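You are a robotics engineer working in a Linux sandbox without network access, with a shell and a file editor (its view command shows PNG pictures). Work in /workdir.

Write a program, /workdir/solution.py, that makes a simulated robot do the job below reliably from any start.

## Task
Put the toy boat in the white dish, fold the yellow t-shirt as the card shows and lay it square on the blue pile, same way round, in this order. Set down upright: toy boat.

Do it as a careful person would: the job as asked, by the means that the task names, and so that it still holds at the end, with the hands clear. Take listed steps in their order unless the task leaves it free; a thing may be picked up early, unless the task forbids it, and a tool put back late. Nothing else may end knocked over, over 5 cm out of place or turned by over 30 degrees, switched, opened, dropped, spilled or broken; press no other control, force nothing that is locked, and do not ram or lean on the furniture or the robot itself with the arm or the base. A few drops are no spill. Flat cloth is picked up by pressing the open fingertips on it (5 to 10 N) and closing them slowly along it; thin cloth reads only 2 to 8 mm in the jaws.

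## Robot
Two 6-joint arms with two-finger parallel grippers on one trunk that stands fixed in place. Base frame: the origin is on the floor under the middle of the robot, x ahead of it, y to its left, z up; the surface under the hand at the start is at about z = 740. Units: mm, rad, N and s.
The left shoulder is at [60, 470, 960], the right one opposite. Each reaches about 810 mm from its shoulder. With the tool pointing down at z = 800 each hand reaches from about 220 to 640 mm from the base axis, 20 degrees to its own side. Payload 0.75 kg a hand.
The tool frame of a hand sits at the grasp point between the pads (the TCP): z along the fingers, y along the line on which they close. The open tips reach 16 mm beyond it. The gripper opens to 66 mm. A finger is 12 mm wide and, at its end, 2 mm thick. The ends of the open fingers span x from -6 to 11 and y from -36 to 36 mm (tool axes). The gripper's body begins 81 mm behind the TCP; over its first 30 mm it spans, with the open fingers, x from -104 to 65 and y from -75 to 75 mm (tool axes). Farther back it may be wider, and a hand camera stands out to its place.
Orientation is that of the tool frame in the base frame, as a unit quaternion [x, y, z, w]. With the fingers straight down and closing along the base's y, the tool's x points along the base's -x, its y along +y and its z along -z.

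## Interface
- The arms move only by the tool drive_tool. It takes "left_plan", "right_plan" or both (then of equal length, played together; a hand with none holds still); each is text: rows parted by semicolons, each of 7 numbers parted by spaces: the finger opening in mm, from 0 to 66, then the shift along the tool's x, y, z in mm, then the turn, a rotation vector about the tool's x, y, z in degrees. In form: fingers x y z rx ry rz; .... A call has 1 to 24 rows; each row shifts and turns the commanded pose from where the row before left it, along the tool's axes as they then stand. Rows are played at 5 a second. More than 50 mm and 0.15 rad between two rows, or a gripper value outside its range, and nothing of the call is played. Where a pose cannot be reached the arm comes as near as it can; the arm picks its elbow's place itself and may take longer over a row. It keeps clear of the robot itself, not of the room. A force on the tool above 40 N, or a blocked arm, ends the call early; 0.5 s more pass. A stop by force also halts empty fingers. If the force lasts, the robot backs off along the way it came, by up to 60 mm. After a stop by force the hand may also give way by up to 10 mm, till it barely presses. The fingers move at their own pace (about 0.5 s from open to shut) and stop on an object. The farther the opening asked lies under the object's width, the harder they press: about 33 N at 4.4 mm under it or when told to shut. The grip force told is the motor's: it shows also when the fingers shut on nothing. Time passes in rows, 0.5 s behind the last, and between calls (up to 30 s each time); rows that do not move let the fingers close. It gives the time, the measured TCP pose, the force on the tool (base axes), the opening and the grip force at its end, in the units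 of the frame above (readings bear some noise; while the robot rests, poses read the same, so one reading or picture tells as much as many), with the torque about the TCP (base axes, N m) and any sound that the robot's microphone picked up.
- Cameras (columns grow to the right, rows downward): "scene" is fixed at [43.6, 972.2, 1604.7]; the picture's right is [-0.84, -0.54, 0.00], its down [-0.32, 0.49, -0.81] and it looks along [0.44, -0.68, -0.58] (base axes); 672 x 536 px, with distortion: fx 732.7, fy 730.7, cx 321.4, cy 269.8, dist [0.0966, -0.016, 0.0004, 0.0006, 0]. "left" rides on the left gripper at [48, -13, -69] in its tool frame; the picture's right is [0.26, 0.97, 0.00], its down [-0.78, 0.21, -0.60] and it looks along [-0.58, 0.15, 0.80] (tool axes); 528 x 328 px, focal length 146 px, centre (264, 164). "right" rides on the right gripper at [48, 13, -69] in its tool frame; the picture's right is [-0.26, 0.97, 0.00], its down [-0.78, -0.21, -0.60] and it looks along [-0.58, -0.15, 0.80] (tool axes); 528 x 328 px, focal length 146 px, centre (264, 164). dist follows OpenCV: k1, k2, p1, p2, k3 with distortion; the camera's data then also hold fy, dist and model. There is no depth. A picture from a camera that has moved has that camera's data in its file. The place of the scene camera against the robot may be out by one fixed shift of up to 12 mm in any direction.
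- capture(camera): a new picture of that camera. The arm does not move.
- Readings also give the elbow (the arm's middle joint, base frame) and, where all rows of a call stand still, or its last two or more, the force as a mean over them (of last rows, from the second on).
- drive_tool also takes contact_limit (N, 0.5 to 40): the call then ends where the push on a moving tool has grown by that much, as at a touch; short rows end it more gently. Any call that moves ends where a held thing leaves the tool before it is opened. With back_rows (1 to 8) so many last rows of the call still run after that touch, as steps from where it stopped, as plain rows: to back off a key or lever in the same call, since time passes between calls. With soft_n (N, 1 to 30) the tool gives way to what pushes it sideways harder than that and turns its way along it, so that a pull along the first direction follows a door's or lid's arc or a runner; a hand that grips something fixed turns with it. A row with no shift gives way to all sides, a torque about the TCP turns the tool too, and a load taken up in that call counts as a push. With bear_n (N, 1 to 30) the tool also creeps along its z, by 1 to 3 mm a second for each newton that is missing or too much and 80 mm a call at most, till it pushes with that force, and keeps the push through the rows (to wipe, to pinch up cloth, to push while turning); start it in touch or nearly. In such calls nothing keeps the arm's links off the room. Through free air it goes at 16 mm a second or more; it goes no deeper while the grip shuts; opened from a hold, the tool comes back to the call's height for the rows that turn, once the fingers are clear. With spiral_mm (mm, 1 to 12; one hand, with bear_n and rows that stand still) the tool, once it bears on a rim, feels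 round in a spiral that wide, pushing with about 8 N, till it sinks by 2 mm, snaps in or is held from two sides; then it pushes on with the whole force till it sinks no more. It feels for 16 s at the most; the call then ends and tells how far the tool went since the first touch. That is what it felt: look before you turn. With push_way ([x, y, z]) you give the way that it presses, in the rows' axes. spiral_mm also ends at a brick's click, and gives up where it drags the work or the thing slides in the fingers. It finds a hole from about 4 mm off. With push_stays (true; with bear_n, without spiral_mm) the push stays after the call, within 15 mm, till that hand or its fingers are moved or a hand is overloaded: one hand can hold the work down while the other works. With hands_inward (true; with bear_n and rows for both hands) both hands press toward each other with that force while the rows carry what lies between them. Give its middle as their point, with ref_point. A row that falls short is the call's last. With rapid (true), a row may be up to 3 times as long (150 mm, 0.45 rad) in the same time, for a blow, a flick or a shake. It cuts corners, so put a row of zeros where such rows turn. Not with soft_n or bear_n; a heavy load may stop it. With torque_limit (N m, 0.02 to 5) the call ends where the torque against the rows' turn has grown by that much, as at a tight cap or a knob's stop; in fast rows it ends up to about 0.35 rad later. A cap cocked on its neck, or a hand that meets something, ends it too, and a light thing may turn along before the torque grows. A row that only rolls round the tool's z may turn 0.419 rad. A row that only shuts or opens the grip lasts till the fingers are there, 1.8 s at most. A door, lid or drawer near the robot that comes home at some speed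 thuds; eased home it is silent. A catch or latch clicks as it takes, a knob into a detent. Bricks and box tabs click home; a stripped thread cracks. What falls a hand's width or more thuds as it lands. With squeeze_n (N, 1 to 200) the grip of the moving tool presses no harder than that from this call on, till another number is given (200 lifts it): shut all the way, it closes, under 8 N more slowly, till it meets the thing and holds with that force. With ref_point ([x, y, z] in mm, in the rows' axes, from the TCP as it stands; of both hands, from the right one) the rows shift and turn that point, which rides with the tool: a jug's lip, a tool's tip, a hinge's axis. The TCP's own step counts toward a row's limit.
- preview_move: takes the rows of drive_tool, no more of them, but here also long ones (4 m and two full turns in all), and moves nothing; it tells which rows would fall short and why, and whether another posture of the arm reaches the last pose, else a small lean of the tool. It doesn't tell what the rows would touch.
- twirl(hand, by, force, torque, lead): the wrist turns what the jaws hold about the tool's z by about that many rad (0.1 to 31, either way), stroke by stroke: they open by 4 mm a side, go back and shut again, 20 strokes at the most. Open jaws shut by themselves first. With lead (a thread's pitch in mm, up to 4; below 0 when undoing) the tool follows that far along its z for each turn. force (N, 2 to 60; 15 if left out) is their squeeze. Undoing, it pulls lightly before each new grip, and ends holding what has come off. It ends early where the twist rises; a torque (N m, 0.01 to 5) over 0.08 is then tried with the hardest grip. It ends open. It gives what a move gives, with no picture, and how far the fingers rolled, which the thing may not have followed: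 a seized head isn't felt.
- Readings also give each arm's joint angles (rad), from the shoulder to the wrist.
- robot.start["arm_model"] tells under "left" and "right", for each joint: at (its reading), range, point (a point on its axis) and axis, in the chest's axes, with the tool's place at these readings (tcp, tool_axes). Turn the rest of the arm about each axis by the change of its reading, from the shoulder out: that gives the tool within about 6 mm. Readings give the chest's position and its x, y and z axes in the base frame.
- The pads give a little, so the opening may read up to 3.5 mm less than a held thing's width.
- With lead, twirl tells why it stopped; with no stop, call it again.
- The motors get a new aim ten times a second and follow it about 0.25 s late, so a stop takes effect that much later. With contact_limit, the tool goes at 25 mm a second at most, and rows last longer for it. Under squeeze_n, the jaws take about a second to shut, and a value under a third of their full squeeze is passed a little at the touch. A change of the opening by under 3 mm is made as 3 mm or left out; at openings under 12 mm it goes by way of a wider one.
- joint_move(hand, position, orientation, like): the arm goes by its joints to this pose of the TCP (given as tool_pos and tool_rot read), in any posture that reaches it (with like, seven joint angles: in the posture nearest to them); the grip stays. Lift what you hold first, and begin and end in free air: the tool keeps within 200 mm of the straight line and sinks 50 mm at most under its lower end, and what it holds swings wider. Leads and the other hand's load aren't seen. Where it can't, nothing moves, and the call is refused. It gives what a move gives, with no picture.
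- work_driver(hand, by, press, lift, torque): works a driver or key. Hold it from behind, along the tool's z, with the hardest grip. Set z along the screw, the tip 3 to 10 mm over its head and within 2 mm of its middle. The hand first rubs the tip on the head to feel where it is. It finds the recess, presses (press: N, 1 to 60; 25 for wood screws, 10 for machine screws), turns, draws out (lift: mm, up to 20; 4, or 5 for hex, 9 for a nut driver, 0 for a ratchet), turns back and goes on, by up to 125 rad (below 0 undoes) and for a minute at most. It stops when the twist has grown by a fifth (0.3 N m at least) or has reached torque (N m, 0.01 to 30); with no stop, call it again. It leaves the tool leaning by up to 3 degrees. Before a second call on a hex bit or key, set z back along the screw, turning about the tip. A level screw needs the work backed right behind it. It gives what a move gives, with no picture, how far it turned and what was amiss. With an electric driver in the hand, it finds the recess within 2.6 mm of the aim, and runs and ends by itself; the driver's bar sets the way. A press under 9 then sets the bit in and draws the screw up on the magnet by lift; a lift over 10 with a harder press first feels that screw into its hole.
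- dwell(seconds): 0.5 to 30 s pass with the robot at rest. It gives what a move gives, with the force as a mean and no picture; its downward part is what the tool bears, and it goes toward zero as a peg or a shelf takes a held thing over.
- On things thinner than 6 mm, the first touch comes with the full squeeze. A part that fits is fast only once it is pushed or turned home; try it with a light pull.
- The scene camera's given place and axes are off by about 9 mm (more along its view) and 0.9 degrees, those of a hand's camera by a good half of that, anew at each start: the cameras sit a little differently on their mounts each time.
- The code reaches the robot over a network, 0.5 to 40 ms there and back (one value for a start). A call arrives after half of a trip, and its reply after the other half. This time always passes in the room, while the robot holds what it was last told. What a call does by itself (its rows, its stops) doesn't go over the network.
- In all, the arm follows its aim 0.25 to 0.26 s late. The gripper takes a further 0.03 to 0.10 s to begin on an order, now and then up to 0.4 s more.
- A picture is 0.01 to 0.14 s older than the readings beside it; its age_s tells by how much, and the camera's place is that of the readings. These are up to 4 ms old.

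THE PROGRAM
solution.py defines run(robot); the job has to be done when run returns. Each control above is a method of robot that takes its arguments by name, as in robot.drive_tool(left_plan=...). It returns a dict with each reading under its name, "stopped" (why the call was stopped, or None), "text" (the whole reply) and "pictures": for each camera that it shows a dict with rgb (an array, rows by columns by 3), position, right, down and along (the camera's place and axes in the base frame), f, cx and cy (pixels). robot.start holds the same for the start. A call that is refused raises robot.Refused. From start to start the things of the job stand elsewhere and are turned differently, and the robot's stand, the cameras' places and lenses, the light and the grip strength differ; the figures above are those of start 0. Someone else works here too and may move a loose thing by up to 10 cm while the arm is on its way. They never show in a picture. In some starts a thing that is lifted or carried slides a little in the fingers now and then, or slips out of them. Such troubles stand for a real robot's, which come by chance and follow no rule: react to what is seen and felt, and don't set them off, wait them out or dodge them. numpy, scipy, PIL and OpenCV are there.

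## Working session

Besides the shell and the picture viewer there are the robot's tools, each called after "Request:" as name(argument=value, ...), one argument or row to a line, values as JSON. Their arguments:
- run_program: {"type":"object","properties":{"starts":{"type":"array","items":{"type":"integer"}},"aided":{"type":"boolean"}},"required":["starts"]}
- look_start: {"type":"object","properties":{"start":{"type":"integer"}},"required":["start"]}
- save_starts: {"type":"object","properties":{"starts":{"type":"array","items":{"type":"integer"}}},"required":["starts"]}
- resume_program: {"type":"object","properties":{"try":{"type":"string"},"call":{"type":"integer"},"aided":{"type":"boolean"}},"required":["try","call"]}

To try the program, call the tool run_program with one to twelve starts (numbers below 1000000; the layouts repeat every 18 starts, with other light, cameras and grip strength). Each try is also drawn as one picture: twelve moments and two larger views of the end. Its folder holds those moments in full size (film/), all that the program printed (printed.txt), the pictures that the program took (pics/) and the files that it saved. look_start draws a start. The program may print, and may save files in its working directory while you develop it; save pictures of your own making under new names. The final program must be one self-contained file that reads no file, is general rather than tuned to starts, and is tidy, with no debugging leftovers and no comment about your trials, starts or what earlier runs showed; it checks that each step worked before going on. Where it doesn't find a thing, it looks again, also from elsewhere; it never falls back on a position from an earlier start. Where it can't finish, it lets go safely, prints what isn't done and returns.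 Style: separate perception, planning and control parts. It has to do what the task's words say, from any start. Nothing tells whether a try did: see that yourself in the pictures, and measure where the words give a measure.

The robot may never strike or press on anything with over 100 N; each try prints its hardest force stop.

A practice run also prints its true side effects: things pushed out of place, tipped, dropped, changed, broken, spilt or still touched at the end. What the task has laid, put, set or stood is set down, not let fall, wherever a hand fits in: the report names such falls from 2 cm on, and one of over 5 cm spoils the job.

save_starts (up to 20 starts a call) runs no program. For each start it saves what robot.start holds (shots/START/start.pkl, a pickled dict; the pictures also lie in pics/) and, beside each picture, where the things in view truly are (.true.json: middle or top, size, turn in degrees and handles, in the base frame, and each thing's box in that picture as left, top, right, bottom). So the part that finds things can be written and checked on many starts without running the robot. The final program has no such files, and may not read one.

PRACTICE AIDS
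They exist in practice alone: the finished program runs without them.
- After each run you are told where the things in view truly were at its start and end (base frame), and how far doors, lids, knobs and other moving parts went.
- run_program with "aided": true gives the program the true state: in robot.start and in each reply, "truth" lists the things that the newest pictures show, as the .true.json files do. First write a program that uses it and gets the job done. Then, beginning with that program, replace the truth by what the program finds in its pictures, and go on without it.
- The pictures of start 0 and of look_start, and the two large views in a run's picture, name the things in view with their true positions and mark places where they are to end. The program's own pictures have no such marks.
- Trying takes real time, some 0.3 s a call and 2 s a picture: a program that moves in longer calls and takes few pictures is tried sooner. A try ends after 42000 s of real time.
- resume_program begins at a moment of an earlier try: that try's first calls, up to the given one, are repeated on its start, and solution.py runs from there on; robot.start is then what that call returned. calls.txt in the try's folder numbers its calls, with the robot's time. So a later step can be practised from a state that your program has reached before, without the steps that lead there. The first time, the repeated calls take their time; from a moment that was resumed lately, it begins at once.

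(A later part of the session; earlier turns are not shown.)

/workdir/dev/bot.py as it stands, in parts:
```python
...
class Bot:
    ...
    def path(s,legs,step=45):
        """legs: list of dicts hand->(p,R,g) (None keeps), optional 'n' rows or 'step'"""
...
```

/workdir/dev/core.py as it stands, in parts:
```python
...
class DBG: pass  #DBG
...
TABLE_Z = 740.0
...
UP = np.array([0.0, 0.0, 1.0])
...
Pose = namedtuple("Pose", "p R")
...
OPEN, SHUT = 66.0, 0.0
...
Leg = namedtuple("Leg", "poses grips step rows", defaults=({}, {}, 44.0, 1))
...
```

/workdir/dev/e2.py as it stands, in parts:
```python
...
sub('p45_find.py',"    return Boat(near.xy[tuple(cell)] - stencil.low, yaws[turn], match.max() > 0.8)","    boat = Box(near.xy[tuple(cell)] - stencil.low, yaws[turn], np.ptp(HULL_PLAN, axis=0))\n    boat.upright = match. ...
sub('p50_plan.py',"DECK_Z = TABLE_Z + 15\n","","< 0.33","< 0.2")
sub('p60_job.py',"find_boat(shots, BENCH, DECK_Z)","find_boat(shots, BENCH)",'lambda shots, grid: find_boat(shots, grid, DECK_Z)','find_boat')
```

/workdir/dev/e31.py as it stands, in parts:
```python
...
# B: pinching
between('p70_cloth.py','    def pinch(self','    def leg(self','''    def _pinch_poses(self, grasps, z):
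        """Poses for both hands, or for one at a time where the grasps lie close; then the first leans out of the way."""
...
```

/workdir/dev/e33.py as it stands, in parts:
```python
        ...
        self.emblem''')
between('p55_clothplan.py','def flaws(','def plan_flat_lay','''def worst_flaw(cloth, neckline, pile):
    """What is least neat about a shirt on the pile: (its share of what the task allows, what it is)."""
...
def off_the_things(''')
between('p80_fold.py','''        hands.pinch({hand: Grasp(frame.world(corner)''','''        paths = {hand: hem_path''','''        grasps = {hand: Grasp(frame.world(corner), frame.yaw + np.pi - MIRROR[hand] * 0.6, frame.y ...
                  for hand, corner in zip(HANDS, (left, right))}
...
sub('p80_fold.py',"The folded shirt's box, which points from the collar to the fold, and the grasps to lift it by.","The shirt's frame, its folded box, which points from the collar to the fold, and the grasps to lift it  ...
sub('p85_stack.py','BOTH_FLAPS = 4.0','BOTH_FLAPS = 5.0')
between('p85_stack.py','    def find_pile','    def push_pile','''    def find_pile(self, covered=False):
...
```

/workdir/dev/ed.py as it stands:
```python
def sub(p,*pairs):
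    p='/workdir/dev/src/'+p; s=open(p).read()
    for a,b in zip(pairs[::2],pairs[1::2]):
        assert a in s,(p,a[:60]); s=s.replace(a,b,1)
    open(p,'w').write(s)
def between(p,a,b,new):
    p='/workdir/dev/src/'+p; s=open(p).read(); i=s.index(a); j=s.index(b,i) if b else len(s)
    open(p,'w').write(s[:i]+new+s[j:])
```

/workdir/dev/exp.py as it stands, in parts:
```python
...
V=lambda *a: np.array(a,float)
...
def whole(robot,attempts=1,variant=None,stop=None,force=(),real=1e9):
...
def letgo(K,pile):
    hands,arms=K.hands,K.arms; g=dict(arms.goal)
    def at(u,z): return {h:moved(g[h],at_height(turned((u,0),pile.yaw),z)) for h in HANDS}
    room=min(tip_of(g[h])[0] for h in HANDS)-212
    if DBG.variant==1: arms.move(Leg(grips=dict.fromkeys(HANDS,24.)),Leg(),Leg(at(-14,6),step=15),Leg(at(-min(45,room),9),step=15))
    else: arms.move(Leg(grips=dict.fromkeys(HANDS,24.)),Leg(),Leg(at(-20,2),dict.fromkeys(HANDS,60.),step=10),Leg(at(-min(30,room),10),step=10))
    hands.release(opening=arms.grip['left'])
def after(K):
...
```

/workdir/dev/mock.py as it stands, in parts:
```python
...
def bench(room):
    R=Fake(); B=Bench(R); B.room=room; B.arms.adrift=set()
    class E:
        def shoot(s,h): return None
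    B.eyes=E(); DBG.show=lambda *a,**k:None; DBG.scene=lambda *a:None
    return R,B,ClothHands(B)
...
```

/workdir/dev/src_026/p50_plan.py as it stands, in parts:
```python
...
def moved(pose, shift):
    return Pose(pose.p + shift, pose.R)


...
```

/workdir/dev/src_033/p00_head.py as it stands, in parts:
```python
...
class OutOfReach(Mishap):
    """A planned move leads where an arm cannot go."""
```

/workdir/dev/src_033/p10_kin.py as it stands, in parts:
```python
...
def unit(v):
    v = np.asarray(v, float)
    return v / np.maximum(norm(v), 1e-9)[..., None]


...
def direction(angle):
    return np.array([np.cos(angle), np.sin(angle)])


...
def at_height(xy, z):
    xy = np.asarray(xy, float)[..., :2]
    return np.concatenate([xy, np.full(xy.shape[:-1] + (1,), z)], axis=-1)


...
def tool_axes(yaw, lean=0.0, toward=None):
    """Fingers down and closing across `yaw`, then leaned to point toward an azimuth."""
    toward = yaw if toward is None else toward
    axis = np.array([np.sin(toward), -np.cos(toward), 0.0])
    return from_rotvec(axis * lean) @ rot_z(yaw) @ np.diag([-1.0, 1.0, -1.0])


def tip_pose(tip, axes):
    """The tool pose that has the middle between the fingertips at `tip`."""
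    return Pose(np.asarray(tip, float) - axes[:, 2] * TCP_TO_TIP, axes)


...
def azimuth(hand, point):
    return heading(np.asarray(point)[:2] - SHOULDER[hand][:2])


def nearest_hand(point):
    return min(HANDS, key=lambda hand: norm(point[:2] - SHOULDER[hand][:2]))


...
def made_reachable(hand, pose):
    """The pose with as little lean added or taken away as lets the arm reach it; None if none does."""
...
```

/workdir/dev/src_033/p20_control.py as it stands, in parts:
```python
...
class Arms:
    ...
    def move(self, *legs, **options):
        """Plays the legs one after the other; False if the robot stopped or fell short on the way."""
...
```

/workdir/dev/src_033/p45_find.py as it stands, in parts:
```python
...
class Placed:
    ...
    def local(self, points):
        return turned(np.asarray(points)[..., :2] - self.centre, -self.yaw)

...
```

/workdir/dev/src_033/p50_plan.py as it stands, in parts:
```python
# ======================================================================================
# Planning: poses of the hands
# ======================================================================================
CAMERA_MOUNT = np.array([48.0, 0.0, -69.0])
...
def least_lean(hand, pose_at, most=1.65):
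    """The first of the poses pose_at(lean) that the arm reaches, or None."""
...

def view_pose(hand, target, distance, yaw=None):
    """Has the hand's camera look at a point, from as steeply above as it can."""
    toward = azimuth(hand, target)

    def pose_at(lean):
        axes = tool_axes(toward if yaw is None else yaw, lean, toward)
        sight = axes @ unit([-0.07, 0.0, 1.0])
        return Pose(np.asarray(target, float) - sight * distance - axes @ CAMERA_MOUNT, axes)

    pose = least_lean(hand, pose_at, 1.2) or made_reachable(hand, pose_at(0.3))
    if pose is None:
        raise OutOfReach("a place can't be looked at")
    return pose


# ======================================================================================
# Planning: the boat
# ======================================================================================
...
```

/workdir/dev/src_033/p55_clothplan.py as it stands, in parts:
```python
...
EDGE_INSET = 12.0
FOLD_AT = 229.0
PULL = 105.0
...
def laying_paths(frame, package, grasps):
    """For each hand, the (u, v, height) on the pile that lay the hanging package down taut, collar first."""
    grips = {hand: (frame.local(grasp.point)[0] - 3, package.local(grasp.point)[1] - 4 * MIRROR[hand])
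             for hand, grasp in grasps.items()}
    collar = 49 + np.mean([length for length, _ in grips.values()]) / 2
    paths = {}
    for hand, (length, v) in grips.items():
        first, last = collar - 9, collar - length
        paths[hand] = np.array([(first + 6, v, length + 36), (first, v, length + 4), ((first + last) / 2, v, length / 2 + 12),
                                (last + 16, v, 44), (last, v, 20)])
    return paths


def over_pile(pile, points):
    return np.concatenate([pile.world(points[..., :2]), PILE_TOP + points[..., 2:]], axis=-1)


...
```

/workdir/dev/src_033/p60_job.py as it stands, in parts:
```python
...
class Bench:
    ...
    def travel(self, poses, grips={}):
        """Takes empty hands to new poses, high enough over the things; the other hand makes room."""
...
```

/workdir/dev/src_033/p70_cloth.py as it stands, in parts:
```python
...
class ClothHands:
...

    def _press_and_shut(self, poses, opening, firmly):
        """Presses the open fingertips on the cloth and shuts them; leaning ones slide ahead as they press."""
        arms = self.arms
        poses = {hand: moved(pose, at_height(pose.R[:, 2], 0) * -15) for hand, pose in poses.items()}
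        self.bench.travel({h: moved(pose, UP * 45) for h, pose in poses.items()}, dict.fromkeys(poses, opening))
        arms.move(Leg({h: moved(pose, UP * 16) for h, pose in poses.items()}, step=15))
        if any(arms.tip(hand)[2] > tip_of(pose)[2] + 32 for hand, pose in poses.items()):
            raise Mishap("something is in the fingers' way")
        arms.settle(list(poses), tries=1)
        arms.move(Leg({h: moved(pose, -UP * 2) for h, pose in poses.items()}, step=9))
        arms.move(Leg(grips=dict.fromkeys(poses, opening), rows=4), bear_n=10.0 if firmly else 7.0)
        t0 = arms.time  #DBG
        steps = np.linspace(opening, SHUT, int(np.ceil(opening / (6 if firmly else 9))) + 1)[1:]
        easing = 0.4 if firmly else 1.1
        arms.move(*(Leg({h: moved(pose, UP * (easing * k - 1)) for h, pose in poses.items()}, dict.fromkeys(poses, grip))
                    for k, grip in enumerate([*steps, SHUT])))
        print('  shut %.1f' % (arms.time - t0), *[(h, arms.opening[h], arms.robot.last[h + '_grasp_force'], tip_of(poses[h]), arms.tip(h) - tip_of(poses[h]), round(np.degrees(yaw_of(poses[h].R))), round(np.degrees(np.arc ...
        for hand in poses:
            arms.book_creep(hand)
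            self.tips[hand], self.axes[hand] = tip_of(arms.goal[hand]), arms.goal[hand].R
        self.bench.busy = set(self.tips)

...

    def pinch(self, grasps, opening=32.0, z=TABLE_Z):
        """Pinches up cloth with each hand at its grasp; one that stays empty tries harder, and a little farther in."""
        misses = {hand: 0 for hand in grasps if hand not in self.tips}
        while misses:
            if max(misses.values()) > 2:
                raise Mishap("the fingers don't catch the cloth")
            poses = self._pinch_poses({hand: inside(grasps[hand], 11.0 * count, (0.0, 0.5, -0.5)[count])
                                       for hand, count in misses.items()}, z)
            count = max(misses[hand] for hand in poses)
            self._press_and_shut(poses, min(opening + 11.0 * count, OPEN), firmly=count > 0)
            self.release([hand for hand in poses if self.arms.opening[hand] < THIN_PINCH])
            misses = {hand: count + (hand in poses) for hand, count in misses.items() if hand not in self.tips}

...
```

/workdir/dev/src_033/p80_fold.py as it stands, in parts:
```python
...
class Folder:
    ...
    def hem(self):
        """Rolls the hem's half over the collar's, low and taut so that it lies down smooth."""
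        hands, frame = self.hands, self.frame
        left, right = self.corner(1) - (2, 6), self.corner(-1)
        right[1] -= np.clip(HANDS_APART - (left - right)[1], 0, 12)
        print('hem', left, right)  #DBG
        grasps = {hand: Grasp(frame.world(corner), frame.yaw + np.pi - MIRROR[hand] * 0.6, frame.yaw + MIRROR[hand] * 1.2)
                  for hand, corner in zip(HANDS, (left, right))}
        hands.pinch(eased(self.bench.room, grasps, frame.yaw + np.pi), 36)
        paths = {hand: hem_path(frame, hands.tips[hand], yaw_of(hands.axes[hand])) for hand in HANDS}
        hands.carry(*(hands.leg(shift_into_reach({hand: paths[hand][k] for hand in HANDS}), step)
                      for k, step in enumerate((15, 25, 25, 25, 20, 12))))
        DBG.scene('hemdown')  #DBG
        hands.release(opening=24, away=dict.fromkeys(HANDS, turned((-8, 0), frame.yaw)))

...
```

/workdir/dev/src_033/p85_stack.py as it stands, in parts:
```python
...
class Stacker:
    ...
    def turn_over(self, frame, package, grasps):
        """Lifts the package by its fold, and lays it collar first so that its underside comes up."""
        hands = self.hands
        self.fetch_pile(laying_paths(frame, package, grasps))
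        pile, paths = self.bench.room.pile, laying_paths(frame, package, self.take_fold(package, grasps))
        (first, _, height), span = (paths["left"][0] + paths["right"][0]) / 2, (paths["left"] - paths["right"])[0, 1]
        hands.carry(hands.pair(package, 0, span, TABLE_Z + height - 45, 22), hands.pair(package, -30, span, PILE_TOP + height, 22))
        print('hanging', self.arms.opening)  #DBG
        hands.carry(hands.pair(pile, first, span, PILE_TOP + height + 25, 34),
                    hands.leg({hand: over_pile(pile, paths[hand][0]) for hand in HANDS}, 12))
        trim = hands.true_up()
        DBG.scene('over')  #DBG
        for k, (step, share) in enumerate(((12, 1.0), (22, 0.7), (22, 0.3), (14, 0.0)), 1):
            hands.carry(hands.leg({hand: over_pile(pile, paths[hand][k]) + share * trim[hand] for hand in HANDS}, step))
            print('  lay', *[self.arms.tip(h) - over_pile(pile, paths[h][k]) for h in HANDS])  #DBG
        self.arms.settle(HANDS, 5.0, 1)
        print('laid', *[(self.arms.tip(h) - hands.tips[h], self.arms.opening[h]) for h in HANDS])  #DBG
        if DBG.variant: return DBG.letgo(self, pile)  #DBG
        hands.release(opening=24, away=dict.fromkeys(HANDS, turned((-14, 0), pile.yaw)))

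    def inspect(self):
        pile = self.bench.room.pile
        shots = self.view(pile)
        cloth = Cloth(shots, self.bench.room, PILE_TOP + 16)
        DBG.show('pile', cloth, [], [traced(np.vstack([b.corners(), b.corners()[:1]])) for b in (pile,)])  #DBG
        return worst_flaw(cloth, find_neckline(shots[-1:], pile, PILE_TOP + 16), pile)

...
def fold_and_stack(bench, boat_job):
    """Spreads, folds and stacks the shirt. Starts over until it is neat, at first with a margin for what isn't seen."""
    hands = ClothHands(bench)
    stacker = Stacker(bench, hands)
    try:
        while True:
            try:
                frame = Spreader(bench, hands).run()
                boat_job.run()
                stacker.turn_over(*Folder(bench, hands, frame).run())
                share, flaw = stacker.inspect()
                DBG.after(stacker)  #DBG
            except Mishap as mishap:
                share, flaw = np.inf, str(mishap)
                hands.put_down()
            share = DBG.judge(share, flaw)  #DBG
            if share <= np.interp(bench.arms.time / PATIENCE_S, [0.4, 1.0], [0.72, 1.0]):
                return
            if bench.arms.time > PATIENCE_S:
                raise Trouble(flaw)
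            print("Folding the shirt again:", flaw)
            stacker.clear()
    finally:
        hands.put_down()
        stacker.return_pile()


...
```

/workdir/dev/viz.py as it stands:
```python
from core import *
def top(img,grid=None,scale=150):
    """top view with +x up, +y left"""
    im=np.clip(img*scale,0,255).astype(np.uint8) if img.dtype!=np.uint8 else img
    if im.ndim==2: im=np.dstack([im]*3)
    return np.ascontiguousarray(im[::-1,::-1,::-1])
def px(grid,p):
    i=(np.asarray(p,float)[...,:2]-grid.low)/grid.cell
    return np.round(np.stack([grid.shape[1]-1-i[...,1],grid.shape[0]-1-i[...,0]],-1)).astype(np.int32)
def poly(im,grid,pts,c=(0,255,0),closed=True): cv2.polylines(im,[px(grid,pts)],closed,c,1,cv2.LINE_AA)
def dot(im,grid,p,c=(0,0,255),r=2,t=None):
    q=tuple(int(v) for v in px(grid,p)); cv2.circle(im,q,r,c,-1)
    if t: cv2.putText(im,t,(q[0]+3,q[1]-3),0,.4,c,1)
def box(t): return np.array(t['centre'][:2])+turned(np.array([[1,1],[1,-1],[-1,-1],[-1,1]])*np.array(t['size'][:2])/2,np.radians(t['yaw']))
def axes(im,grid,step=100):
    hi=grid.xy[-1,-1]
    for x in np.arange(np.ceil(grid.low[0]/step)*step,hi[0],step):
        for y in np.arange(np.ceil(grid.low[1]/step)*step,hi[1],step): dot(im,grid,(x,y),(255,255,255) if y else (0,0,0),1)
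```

```bash
cd /workdir/dev; cat > e1.py <<'E'
from ed import *
between('p50_plan.py','def view_pose','# ======================================================================================\n# Planning: the boat','''def view_pose(hand, target, distance, yaw=None):
    """Has the hand's camera look at a point, or as little short of it as it can, from steeply above."""
    toward = azimuth(hand, target)

    def pose_at(lean, short):
        axes = tool_axes(toward if yaw is None else yaw, lean, toward)
        sight = axes @ unit([-0.07, 0.0, 1.0])
        return Pose(target - at_height(direction(toward) * short, 0) - sight * distance - axes @ CAMERA_MOUNT, axes)

    for short in range(0, 200, 25):
        pose = least_lean(hand, lambda lean: pose_at(lean, short), 1.2) or made_reachable(hand, pose_at(0.3, short))
        if pose is not None:
            return pose
    raise OutOfReach("a place can't be looked at")


''')
sub('p70_cloth.py','''    def _press_and_shut(self, poses, opening, firmly):
        """Presses the open fingertips on the cloth and shuts them; leaning ones slide ahead as they press."""
''','''    def _press_and_shut(self, poses, opening, firmly, spared):
        """Presses the open fingertips on the cloth and shuts them; leaning ones slide ahead as they press.

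        The hands follow the closing jaws, so that these draw in no cloth from the `spared` direction.
        """
''','''        arms.move(*(Leg({h: moved(pose, UP * (easing * k - 1)) for h, pose in poses.items()}, dict.fromkeys(poses, grip))
                    for k, grip in enumerate([*steps, SHUT])))
''','''        follow = {h: at_height(spared, 0) * abs(pose.R[:2, 1] @ spared) / 2 for h, pose in poses.items()}
        arms.move(*(Leg({h: moved(pose, UP * (easing * k - 1) + follow[h] * (opening - grip)) for h, pose in poses.items()},
                        dict.fromkeys(poses, grip)) for k, grip in enumerate([*steps, SHUT])))
''','def pinch(self, grasps, opening=32.0, z=TABLE_Z):','def pinch(self, grasps, opening=32.0, z=TABLE_Z, spared=(0, 0)):',
'OPEN), firmly=count > 0)','OPEN), count > 0, spared)')
sub('p80_fold.py','frame.yaw + np.pi), 36)','frame.yaw + np.pi), (44, 36, 50)[DBG.variant], spared=-direction(frame.yaw))')
sub('p55_clothplan.py','FOLD_AT = 229.0','FOLD_AT = 216.0','(frame.local(grasp.point)[0] - 3,','(frame.local(grasp.point)[0] + 6,','collar = 49 +','collar = 55 +')
sub('p85_stack.py','''        if DBG.variant: return DBG.letgo(self, pile)  #DBG
''','','''                share, flaw = stacker.inspect()
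                DBG.after(stacker)  #DBG
''','''                stacker.pat()
                share, flaw = stacker.inspect()
''','''    def inspect(self):
''','''    def pat(self):
        """Presses the shirt smooth with spread fingertips, from its collar to its fold."""
        pile = self.bench.room.pile
        spots = [tip_pose(over_pile(pile, np.array([u, v * (-1) ** row, 9.0])), tool_axes(pile.yaw))
                 for row, u in enumerate((55, 15, -22, -56, -88)) for v in (43, -43)]
        self.bench.travel({"left": moved(spots[0], UP * 60)}, {"left": 50.0})
        for spot in spots:
            above = {"left": moved(spot, UP * 50)}
            self.arms.move(Leg(above), Leg(), Leg({"left": spot}, step=20), Leg(rows=2), Leg(above, step=30))

    def inspect(self):
''')
E
python3 e1.py && python3 build.py && cat t14.py | tail -40
```

```text
from mock import *
rng=np.random.default_rng(int(sys.argv[1]) if len(sys.argv)>1 else 0)
for s,room in {n%18:r for n,r in sorted(pickle.load(open('rooms2.pkl','rb')).items())}.items():
    R,B,C=bench(room); o=io.StringIO(); err=''; t0=time.time(); DBG.variant=s%3; DBG.lift_first=s%2; DBG.R=R; R.truth={}
    with contextlib.redirect_stdout(o):
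        try:
            S=Spreader(B,C); f=S.flat
            hf=Frame(np.array([720.,-150])+rng.normal(0,15,2),np.pi+rng.normal(0,0.2))
            S.lay_flat(plan_hem_grasps(fake(hf.world(SHIRT_FOOTPRINT)),room,hf,True)) if takeable(room,plan_hem_grasps(fake(hf.world(SHIRT_FOOTPRINT)),room,hf,True)) else print('nolay again')
            f=Frame(f.centre+rng.normal(0,8,2)+(14,-15),f.yaw+rng.normal(0.04,0.03))
            F=Folder(B,C,f)
            def look(outline):
                F.view(90); F.view(340)
                F.cloth=fake(F.frame.world(SHIRT_FOOTPRINT if outline is not STRIP_OUTLINE else [(0,93),(430,73),(430,-70),(0,-93),(100,-115),(150,-93)][:4]))
            F.look=look; F.sides(); F.trim(); F.hem(); f=F.frame
            box=Box(f.world((112,0)),f.yaw,V(222,182)); c=fake(box.corners()); c.shots=[]; C0=core.Cloth; core.Cloth=lambda *a: c
            pk=F.package(); core.Cloth=C0
            K=Stacker(B,C); K.find_pile=lambda covered=0: K.view(B.room.pile); K.turn_over(*pk); K.view(B.room.pile); import exp; exp.stereo=lambda *a:None; DBG.after(K)
            d=B.room.pile.local(K.home.centre)[1] if K.home else 0
            p=B.room.pile; core.yellow_mask=lambda *a,it=iter([CLOTH.fill(p.corners())]): next(it,np.zeros(CLOTH.shape,bool))
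            K.clear(); K.return_pile(); B.withdraw()
            err=' off %.0f'%d+''.join(l for l in o.getvalue().splitlines() if 'again' in l)
        except Exception as e: err=' '.join(l.split(', in ')[-1] for l in traceback.format_exc().splitlines() if ', in ' in l)+repr(e)+o.getvalue()[-200:]
    print(s,f.centre,round(np.degrees(f.yaw)),'t %.0f held %.0f near %.0f'%(R.t,R.held,min([hand_gap(*p.values()) for p in R.trace]+[999])),round(time.time()-t0,1),err)
```

```bash
cd /workdir/dev; sed -i 's/import exp; exp.stereo=lambda \*a:None; DBG.after(K)/K.pat()/' t14.py; python3 t14.py 1 2>&1 | cut -c1-250; python3 - <<'E'
from exp import *
bad=0
for x in range(220,800,20):
    for y in range(-500,500,20):
        t=V(x,y,760); h=nearest_hand(t)
        for d in (220,290,380):
            try: view_pose(h,t,d)
            except OutOfReach: bad+=1; print(x,y,d,end=';')
print('bad',bad)
E
```

```text
0 [ 221.4 -217.8] 31 t 242 held 72 near 17 5.2  off 130
1 [ 229.6 -227.4] 31 t 240 held 73 near 14 4.7  off 46
2 [ 228.7 -244.7] 30 t 240 held 74 near 19 4.2  off 22
3 [ 224.6 -259.4] 34 t 222 held 74 near 6 4.3  off 0
4 [ 197.4 -246.3] 29 t 219 held 73 near 16 4.5  off 0
5 [ 230.4 -230.4] 31 t 241 held 73 near 16 4.5  off 70
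6 [ 234.7 -249.6] 31 t 220 held 73 near 18 4.2  off 0
7 [ 231.3 -226.5] 29 t 243 held 73 near 14 4.5  off 110
8 [ 228.3 -218.5] 29 t 245 held 73 near 14 4.3  off 170
9 [ 229.8 -236.9] 30 t 242 held 72 near 14 3.8  off 90
10 [ 230.3 -220.3] 29 t 241 held 73 near 16 4.3  off 94
11 [ 226.4 -230.7] 33 t 241 held 74 near 15 4.6  off 78
12 [ 220.7 -241.3] 31 t 220 held 74 near 15 4.3  off 0
13 [ 234.3 -239.3] 30 t 240 held 73 near 15 3.8  off 38
15 [ 227.4 -224. ] 31 t 242 held 74 near 16 4.5  off 74
16 [ 211.1 -212.3] 27 t 242 held 73 near 15 4.5  off 82
17 [ 233.1 -230.5] 32 t 243 held 74 near 18 4.4  off 122
14 [ 236.8 -245.1] 32 t 218 held 72 near 19 3.7  off 0
bad 0
```

```bash
cd /workdir; cat > solution.py <<'E'
import sys; sys.path.insert(0,'/workdir/dev')
from exp import *
def run(robot):
    core.ROUNDS=10; whole(robot,2,force=range(1000),real=9000)
E
cp -r dev/src dev/src_034
```

```text
(no output)
```

Request:
run_program(
  starts=[90,91,93,94,95,97,98,101,102,104,105,106],
  aided=true,
)

```text
start 90: the program ran to its end; ended at 830 s after 642 calls; force stops 0; side effects: none; picture: runs/034_start90/film.png
truly, at the start (base frame, mm): toy boat middle [544.0, -12.0, 757.0], turned -153.0 degrees; white dish top [562.0, 216.0, 745.0], turned -91.0 degrees; yellow t-shirt middle [347.0, -11.0, 768.0], its own corners (two of the hem, then the upper outer ends) [[291.0, 22.0, 742.0], [296.0, -70.0, 742.0], [319.0, -104.0, 741.0], [326.0, 79.0, 741.0]], the middle of its top edge [439.0, -57.0, 742.0], 21% lying open; folded blue t-shirt middle [356.0, 272.0, 771.0], turned -77.0 degrees; folded blue t-shirt middle [358.0, 270.0, 750.0], turned -80.0 degrees; white dish middle [562.0, 216.0, 751.0], turned -91.0 degrees
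truly, at the end (base frame, mm): toy boat middle [561.0, 216.0, 762.0], turned 153.0 degrees; white dish top [562.0, 216.0, 745.0], turned -91.0 degrees; yellow t-shirt middle [352.0, 276.0, 793.0], its own corners (two of the hem, then the upper outer ends) [[406.0, 329.0, 801.0], [443.0, 246.0, 791.0], [395.0, 259.0, 792.0], [355.0, 290.0, 795.0]], the middle of its top edge [455.0, 331.0, 786.0], 28% lying open; folded blue t-shirt middle [357.0, 269.0, 771.0], turned -75.0 degrees; folded blue t-shirt middle [359.0, 273.0, 750.0], turned -76.0 degrees; white dish middle [562.0, 216.0, 751.0], turned -91.0 degrees

start 91: the program ran to its end; ended at 739 s after 597 calls; force stops 0; side effects: none; picture: runs/034_start91/film.png
truly, at the start (base frame, mm): toy boat middle [510.0, -177.0, 757.0], turned 29.0 degrees; white dish top [571.0, 226.0, 745.0], turned -113.0 degrees; yellow t-shirt middle [418.0, -13.0, 768.0], its own corners (two of the hem, then the upper outer ends) [[352.0, -5.0, 742.0], [395.0, -87.0, 742.0], [429.0, -109.0, 741.0], [361.0, 61.0, 741.0]], the middle of its top edge [519.0, -17.0, 742.0], 20% lying open; folded blue t-shirt middle [344.0, 288.0, 771.0], turned -94.0 degrees; folded blue t-shirt middle [342.0, 276.0, 750.0], turned -96.0 degrees; white dish middle [571.0, 226.0, 751.0], turned -113.0 degrees
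truly, at the end (base frame, mm): toy boat middle [574.0, 226.0, 762.0], turned -25.0 degrees; white dish top [572.0, 226.0, 745.0], turned -113.0 degrees; yellow t-shirt middle [380.0, -157.0, 762.0], its own corners (two of the hem, then the upper outer ends) [[459.0, -108.0, 755.0], [426.0, -68.0, 775.0], [394.0, -209.0, 748.0], [325.0, -308.0, 747.0]], the middle of its top edge [439.0, -172.0, 742.0], 27% lying open; folded blue t-shirt middle [344.0, 291.0, 771.0], turned -91.0 degrees; folded blue t-shirt middle [344.0, 289.0, 750.0], turned -92.0 degrees; white dish middle [572.0, 226.0, 751.0], turned -113.0 degrees

start 93: the program ran to its end; ended at 730 s after 553 calls; force stops 0; side effects: none; picture: runs/034_start93/film.png
truly, at the start (base frame, mm): toy boat middle [537.0, -186.0, 757.0], turned 161.0 degrees; white dish top [529.0, 99.0, 745.0], turned -86.0 degrees; yellow t-shirt middle [341.0, -30.0, 768.0], its own corners (two of the hem, then the upper outer ends) [[278.0, -13.0, 742.0], [308.0, -100.0, 742.0], [338.0, -127.0, 741.0], [296.0, 52.0, 741.0]], the middle of its top edge [441.0, -49.0, 742.0], 20% lying open; folded blue t-shirt middle [320.0, 261.0, 771.0], turned -92.0 degrees; white dish middle [529.0, 99.0, 751.0], turned -86.0 degrees; folded blue t-shirt middle [318.0, 251.0, 750.0], turned -94.0 degrees; folding card middle [754.0, -13.0, 872.0], turned -83.0 degrees
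truly, at the end (base frame, mm): toy boat middle [548.0, 123.0, 762.0], turned 144.0 degrees; white dish top [543.0, 128.0, 745.0], turned -83.0 degrees; yellow t-shirt middle [289.0, 260.0, 793.0], its own corners (two of the hem, then the upper outer ends) [[382.0, 297.0, 788.0], [353.0, 197.0, 787.0], [307.0, 250.0, 786.0], [339.0, 294.0, 797.0]], the middle of its top edge [414.0, 259.0, 783.0], 29% lying open; folded blue t-shirt middle [320.0, 261.0, 771.0], turned -92.0 degrees; folded blue t-shirt middle [318.0, 251.0, 750.0], turned -94.0 degrees; white dish middle [543.0, 128.0, 751.0], turned -83.0 degrees

start 94: the program ran to its end; ended at 497 s after 406 calls; force stops 0; side effects: none; picture: runs/034_start94/film.png
truly, at the start (base frame, mm): toy boat middle [478.0, -294.0, 757.0], turned 48.0 degrees; white dish top [644.0, -90.0, 745.0], turned -106.0 degrees; yellow t-shirt middle [288.0, -103.0, 768.0], its own corners (two of the hem, then the upper outer ends) [[265.0, -41.0, 742.0], [211.0, -115.0, 742.0], [207.0, -156.0, 741.0], [329.0, -19.0, 741.0]], the middle of its top edge [329.0, -196.0, 742.0], 21% lying open; folded blue t-shirt middle [547.0, 131.0, 771.0], turned -133.0 degrees; folded blue t-shirt middle [540.0, 125.0, 750.0], turned -136.0 degrees; white dish middle [644.0, -90.0, 751.0], turned -106.0 degrees; folding card middle [712.0, -322.0, 872.0], turned -131.0 degrees
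truly, at the end (base frame, mm): toy boat middle [689.0, -100.0, 762.0], turned 25.0 degrees; white dish top [677.0, -100.0, 745.0], turned -111.0 degrees; yellow t-shirt middle [392.0, -241.0, 744.0], its own corners (two of the hem, then the upper outer ends) [[484.0, 16.0, 745.0], [646.0, -236.0, 742.0], [387.0, -419.0, 741.0], [181.0, -105.0, 753.0]], the middle of its top edge [233.0, -358.0, 742.0], 93% lying open; folded blue t-shirt middle [553.0, 146.0, 771.0], turned -135.0 degrees; folded blue t-shirt middle [543.0, 131.0, 750.0], turned -135.0 degrees; folding card middle [712.0, -322.0, 872.0], turned -131.0 degrees

start 95: the program ran to its end; ended at 707 s after 593 calls; force stops 3, the hardest at 40 N; side effects: none; picture: runs/034_start95/film.png
truly, at the start (base frame, mm): toy boat middle [421.0, -201.0, 757.0], turned -129.0 degrees; white dish top [651.0, 177.0, 745.0], turned -124.0 degrees; yellow t-shirt middle [362.0, -39.0, 768.0], its own corners (two of the hem, then the upper outer ends) [[301.0, -14.0, 742.0], [320.0, -104.0, 742.0], [347.0, -134.0, 741.0], [327.0, 48.0, 741.0]], the middle of its top edge [458.0, -70.0, 742.0], 20% lying open; folded blue t-shirt middle [342.0, 315.0, 771.0], turned -92.0 degrees; folded blue t-shirt middle [341.0, 304.0, 750.0], turned -95.0 degrees
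truly, at the end (base frame, mm): toy boat middle [658.0, 169.0, 771.0], turned 155.0 degrees; white dish top [675.0, 173.0, 745.0], turned -124.0 degrees; yellow t-shirt middle [346.0, -122.0, 752.0], its own corners (two of the hem, then the upper outer ends) [[415.0, -352.0, 747.0], [463.0, -195.0, 748.0], [358.0, 32.0, 749.0], [426.0, -143.0, 745.0]], the middle of its top edge [326.0, 13.0, 746.0], 41% lying open; folded blue t-shirt middle [340.0, 318.0, 771.0], turned -89.0 degrees; folded blue t-shirt middle [342.0, 318.0, 750.0], turned -89.0 degrees

start 97: the program ran to its end; ended at 726 s after 583 calls; force stops 0; side effects: none; picture: runs/034_start97/film.png
truly, at the start (base frame, mm): toy boat middle [415.0, -81.0, 757.0], turned -151.0 degrees; white dish top [664.0, 261.0, 745.0], turned -88.0 degrees; yellow t-shirt middle [339.0, 81.0, 768.0], its own corners (two of the hem, then the upper outer ends) [[286.0, 119.0, 742.0], [284.0, 27.0, 742.0], [303.0, -9.0, 741.0], [325.0, 173.0, 741.0]], the middle of its top edge [426.0, 29.0, 742.0], 21% lying open; folded blue t-shirt middle [396.0, 371.0, 771.0], turned -107.0 degrees; folded blue t-shirt middle [391.0, 364.0, 750.0], turned -110.0 degrees; white dish middle [664.0, 261.0, 751.0], turned -88.0 degrees
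truly, at the end (base frame, mm): toy boat middle [671.0, 259.0, 762.0], turned 161.0 degrees; white dish top [664.0, 262.0, 745.0], turned -88.0 degrees; yellow t-shirt middle [354.0, -149.0, 750.0], its own corners (two of the hem, then the upper outer ends) [[417.0, -382.0, 742.0], [485.0, -103.0, 747.0], [296.0, 41.0, 768.0], [491.0, -276.0, 750.0]], the middle of its top edge [388.0, -58.0, 742.0], 47% lying open; folded blue t-shirt middle [389.0, 374.0, 771.0], turned -104.0 degrees; folded blue t-shirt middle [389.0, 371.0, 750.0], turned -105.0 degrees; white dish middle [664.0, 262.0, 751.0], turned -88.0 degrees

start 98: the program ran to its end; ended at 703 s after 536 calls; force stops 0; side effects: none; picture: runs/034_start98/film.png
truly, at the start (base frame, mm): toy boat middle [555.0, -153.0, 757.0], turned 97.0 degrees; white dish top [600.0, 291.0, 745.0], turned -94.0 degrees; yellow t-shirt middle [389.0, 104.0, 768.0], its own corners (two of the hem, then the upper outer ends) [[323.0, 110.0, 742.0], [368.0, 30.0, 742.0], [402.0, 9.0, 741.0], [330.0, 177.0, 741.0]], the middle of its top edge [490.0, 102.0, 742.0], 20% lying open; folded blue t-shirt middle [395.0, 403.0, 771.0], turned -99.0 degrees; folded blue t-shirt middle [392.0, 389.0, 750.0], turned -102.0 degrees; white dish middle [600.0, 291.0, 751.0], turned -94.0 degrees
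truly, at the end (base frame, mm): toy boat middle [600.0, 291.0, 762.0], turned -19.0 degrees; white dish top [600.0, 291.0, 745.0], turned -94.0 degrees; yellow t-shirt middle [381.0, 406.0, 793.0], its own corners (two of the hem, then the upper outer ends) [[506.0, 434.0, 786.0], [457.0, 340.0, 790.0], [364.0, 403.0, 786.0], [432.0, 456.0, 796.0]], the middle of its top edge [500.0, 406.0, 785.0], 30% lying open; folded blue t-shirt middle [392.0, 395.0, 750.0], turned -98.0 degrees; white dish middle [600.0, 291.0, 751.0], turned -94.0 degrees

start 101: the program ran to its end; ended at 749 s after 553 calls; force stops 0; side effects: none; picture: runs/034_start101/film.png
truly, at the start (base frame, mm): toy boat middle [503.0, -167.0, 757.0], turned 130.0 degrees; white dish top [570.0, 132.0, 745.0], turned -58.0 degrees; yellow t-shirt middle [413.0, 27.0, 768.0], its own corners (two of the hem, then the upper outer ends) [[348.0, 20.0, 742.0], [407.0, -50.0, 742.0], [445.0, -64.0, 741.0], [342.0, 87.0, 741.0]], the middle of its top edge [513.0, 45.0, 742.0], 20% lying open; folded blue t-shirt middle [347.0, 306.0, 771.0], turned -90.0 degrees; folded blue t-shirt middle [346.0, 297.0, 750.0], turned -93.0 degrees; white dish middle [570.0, 132.0, 751.0], turned -58.0 degrees
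truly, at the end (base frame, mm): toy boat middle [597.0, 147.0, 762.0], turned -30.0 degrees; white dish top [598.0, 145.0, 745.0], turned -56.0 degrees; yellow t-shirt middle [327.0, 308.0, 794.0], its own corners (two of the hem, then the upper outer ends) [[430.0, 361.0, 786.0], [395.0, 239.0, 783.0], [352.0, 285.0, 786.0], [359.0, 329.0, 788.0]], the middle of its top edge [440.0, 294.0, 783.0], 28% lying open; folded blue t-shirt middle [345.0, 309.0, 771.0], turned -88.0 degrees; folded blue t-shirt middle [348.0, 309.0, 750.0], turned -89.0 degrees; white dish middle [598.0, 145.0, 751.0], turned -56.0 degrees

start 102: the program ran to its end; ended at 641 s after 488 calls; force stops 0; side effects: none; picture: runs/034_start102/film.png
truly, at the start (base frame, mm): toy boat middle [600.0, -210.0, 757.0], turned -110.0 degrees; white dish top [579.0, 171.0, 745.0], turned -88.0 degrees; yellow t-shirt middle [318.0, -35.0, 768.0], its own corners (two of the hem, then the upper outer ends) [[260.0, -4.0, 742.0], [270.0, -96.0, 742.0], [294.0, -129.0, 741.0], [292.0, 55.0, 741.0]], the middle of its top edge [411.0, -76.0, 742.0], 21% lying open; folded blue t-shirt middle [313.0, 236.0, 771.0], turned -85.0 degrees; folded blue t-shirt middle [315.0, 230.0, 750.0], turned -87.0 degrees
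truly, at the end (base frame, mm): toy boat middle [581.0, 171.0, 762.0], turned 150.0 degrees; white dish top [579.0, 171.0, 745.0], turned -88.0 degrees; yellow t-shirt middle [303.0, 239.0, 794.0], its own corners (two of the hem, then the upper outer ends) [[388.0, 284.0, 785.0], [387.0, 196.0, 783.0], [314.0, 234.0, 789.0], [306.0, 316.0, 790.0]], the middle of its top edge [416.0, 271.0, 783.0], 28% lying open; folded blue t-shirt middle [313.0, 236.0, 771.0], turned -85.0 degrees; folded blue t-shirt middle [315.0, 230.0, 750.0], turned -87.0 degrees; white dish middle [579.0, 171.0, 751.0], turned -88.0 degrees

start 104: the program ran to its end; ended at 881 s after 688 calls; force stops 0; side effects: none; picture: runs/034_start104/film.png
truly, at the start (base frame, mm): toy boat middle [501.0, -267.0, 757.0], turned -68.0 degrees; white dish top [614.0, 88.0, 745.0], turned -115.0 degrees; yellow t-shirt middle [378.0, -110.0, 768.0], its own corners (two of the hem, then the upper outer ends) [[317.0, -84.0, 742.0], [335.0, -174.0, 742.0], [362.0, -205.0, 741.0], [344.0, -23.0, 741.0]], the middle of its top edge [474.0, -142.0, 742.0], 20% lying open; folded blue t-shirt middle [392.0, 160.0, 771.0], turned -91.0 degrees; folded blue t-shirt middle [391.0, 150.0, 750.0], turned -93.0 degrees; white dish middle [614.0, 88.0, 751.0], turned -115.0 degrees
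truly, at the end (base frame, mm): toy boat middle [629.0, 110.0, 762.0], turned -33.0 degrees; white dish top [630.0, 119.0, 745.0], turned -118.0 degrees; yellow t-shirt middle [451.0, -236.0, 744.0], its own corners (two of the hem, then the upper outer ends) [[533.0, 8.0, 742.0], [708.0, -238.0, 742.0], [403.0, -429.0, 749.0], [278.0, -108.0, 741.0]], the middle of its top edge [294.0, -348.0, 742.0], 88% lying open; folded blue t-shirt middle [386.0, 166.0, 771.0], turned -84.0 degrees; folded blue t-shirt middle [390.0, 152.0, 750.0], turned -92.0 degrees

start 105: the program ran to its end; ended at 716 s after 566 calls; force stops 0; side effects: none; picture: runs/034_start105/film.png
truly, at the start (base frame, mm): toy boat middle [367.0, -94.0, 757.0], turned -129.0 degrees; white dish top [612.0, 208.0, 745.0], turned -81.0 degrees; yellow t-shirt middle [364.0, 86.0, 768.0], its own corners (two of the hem, then the upper outer ends) [[310.0, 124.0, 742.0], [308.0, 32.0, 742.0], [328.0, -4.0, 741.0], [350.0, 178.0, 741.0]], the middle of its top edge [451.0, 34.0, 742.0], 20% lying open; folded blue t-shirt middle [357.0, 343.0, 771.0], turned -103.0 degrees; folded blue t-shirt middle [353.0, 333.0, 750.0], turned -106.0 degrees
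truly, at the end (base frame, mm): toy boat middle [615.0, 207.0, 762.0], turned -25.0 degrees; white dish top [612.0, 208.0, 745.0], turned -81.0 degrees; yellow t-shirt middle [345.0, 351.0, 794.0], its own corners (two of the hem, then the upper outer ends) [[425.0, 394.0, 783.0], [371.0, 246.0, 783.0], [376.0, 300.0, 792.0], [407.0, 340.0, 793.0]], the middle of its top edge [465.0, 331.0, 783.0], 31% lying open; folded blue t-shirt middle [354.0, 346.0, 771.0], turned -101.0 degrees; folded blue t-shirt middle [354.0, 339.0, 750.0], turned -102.0 degrees; white dish middle [612.0, 208.0, 751.0], turned -81.0 degrees

start 106: the program ran to its end; ended at 702 s after 530 calls; force stops 0; side effects: none; picture: runs/034_start106/film.png
truly, at the start (base frame, mm): toy boat middle [470.0, -204.0, 757.0], turned 123.0 degrees; white dish top [562.0, 176.0, 745.0], turned -74.0 degrees; yellow t-shirt middle [422.0, 36.0, 768.0], its own corners (two of the hem, then the upper outer ends) [[369.0, 74.0, 742.0], [366.0, -17.0, 742.0], [386.0, -53.0, 741.0], [409.0, 129.0, 741.0]], the middle of its top edge [509.0, -17.0, 742.0], 21% lying open; folded blue t-shirt middle [345.0, 276.0, 771.0], turned -83.0 degrees; folded blue t-shirt middle [347.0, 271.0, 750.0], turned -86.0 degrees; white dish middle [562.0, 176.0, 751.0], turned -74.0 degrees
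truly, at the end (base frame, mm): toy boat middle [564.0, 179.0, 762.0], turned -47.0 degrees; white dish top [561.0, 177.0, 745.0], turned -74.0 degrees; yellow t-shirt middle [342.0, 282.0, 795.0], its own corners (two of the hem, then the upper outer ends) [[428.0, 352.0, 788.0], [427.0, 249.0, 788.0], [357.0, 269.0, 790.0], [333.0, 335.0, 793.0]], the middle of its top edge [448.0, 319.0, 780.0], 27% lying open; folded blue t-shirt middle [340.0, 275.0, 771.0], turned -81.0 degrees; folded blue t-shirt middle [342.0, 280.0, 750.0], turned -82.0 degrees; white dish middle [561.0, 177.0, 751.0], turned -74.0 degrees
```

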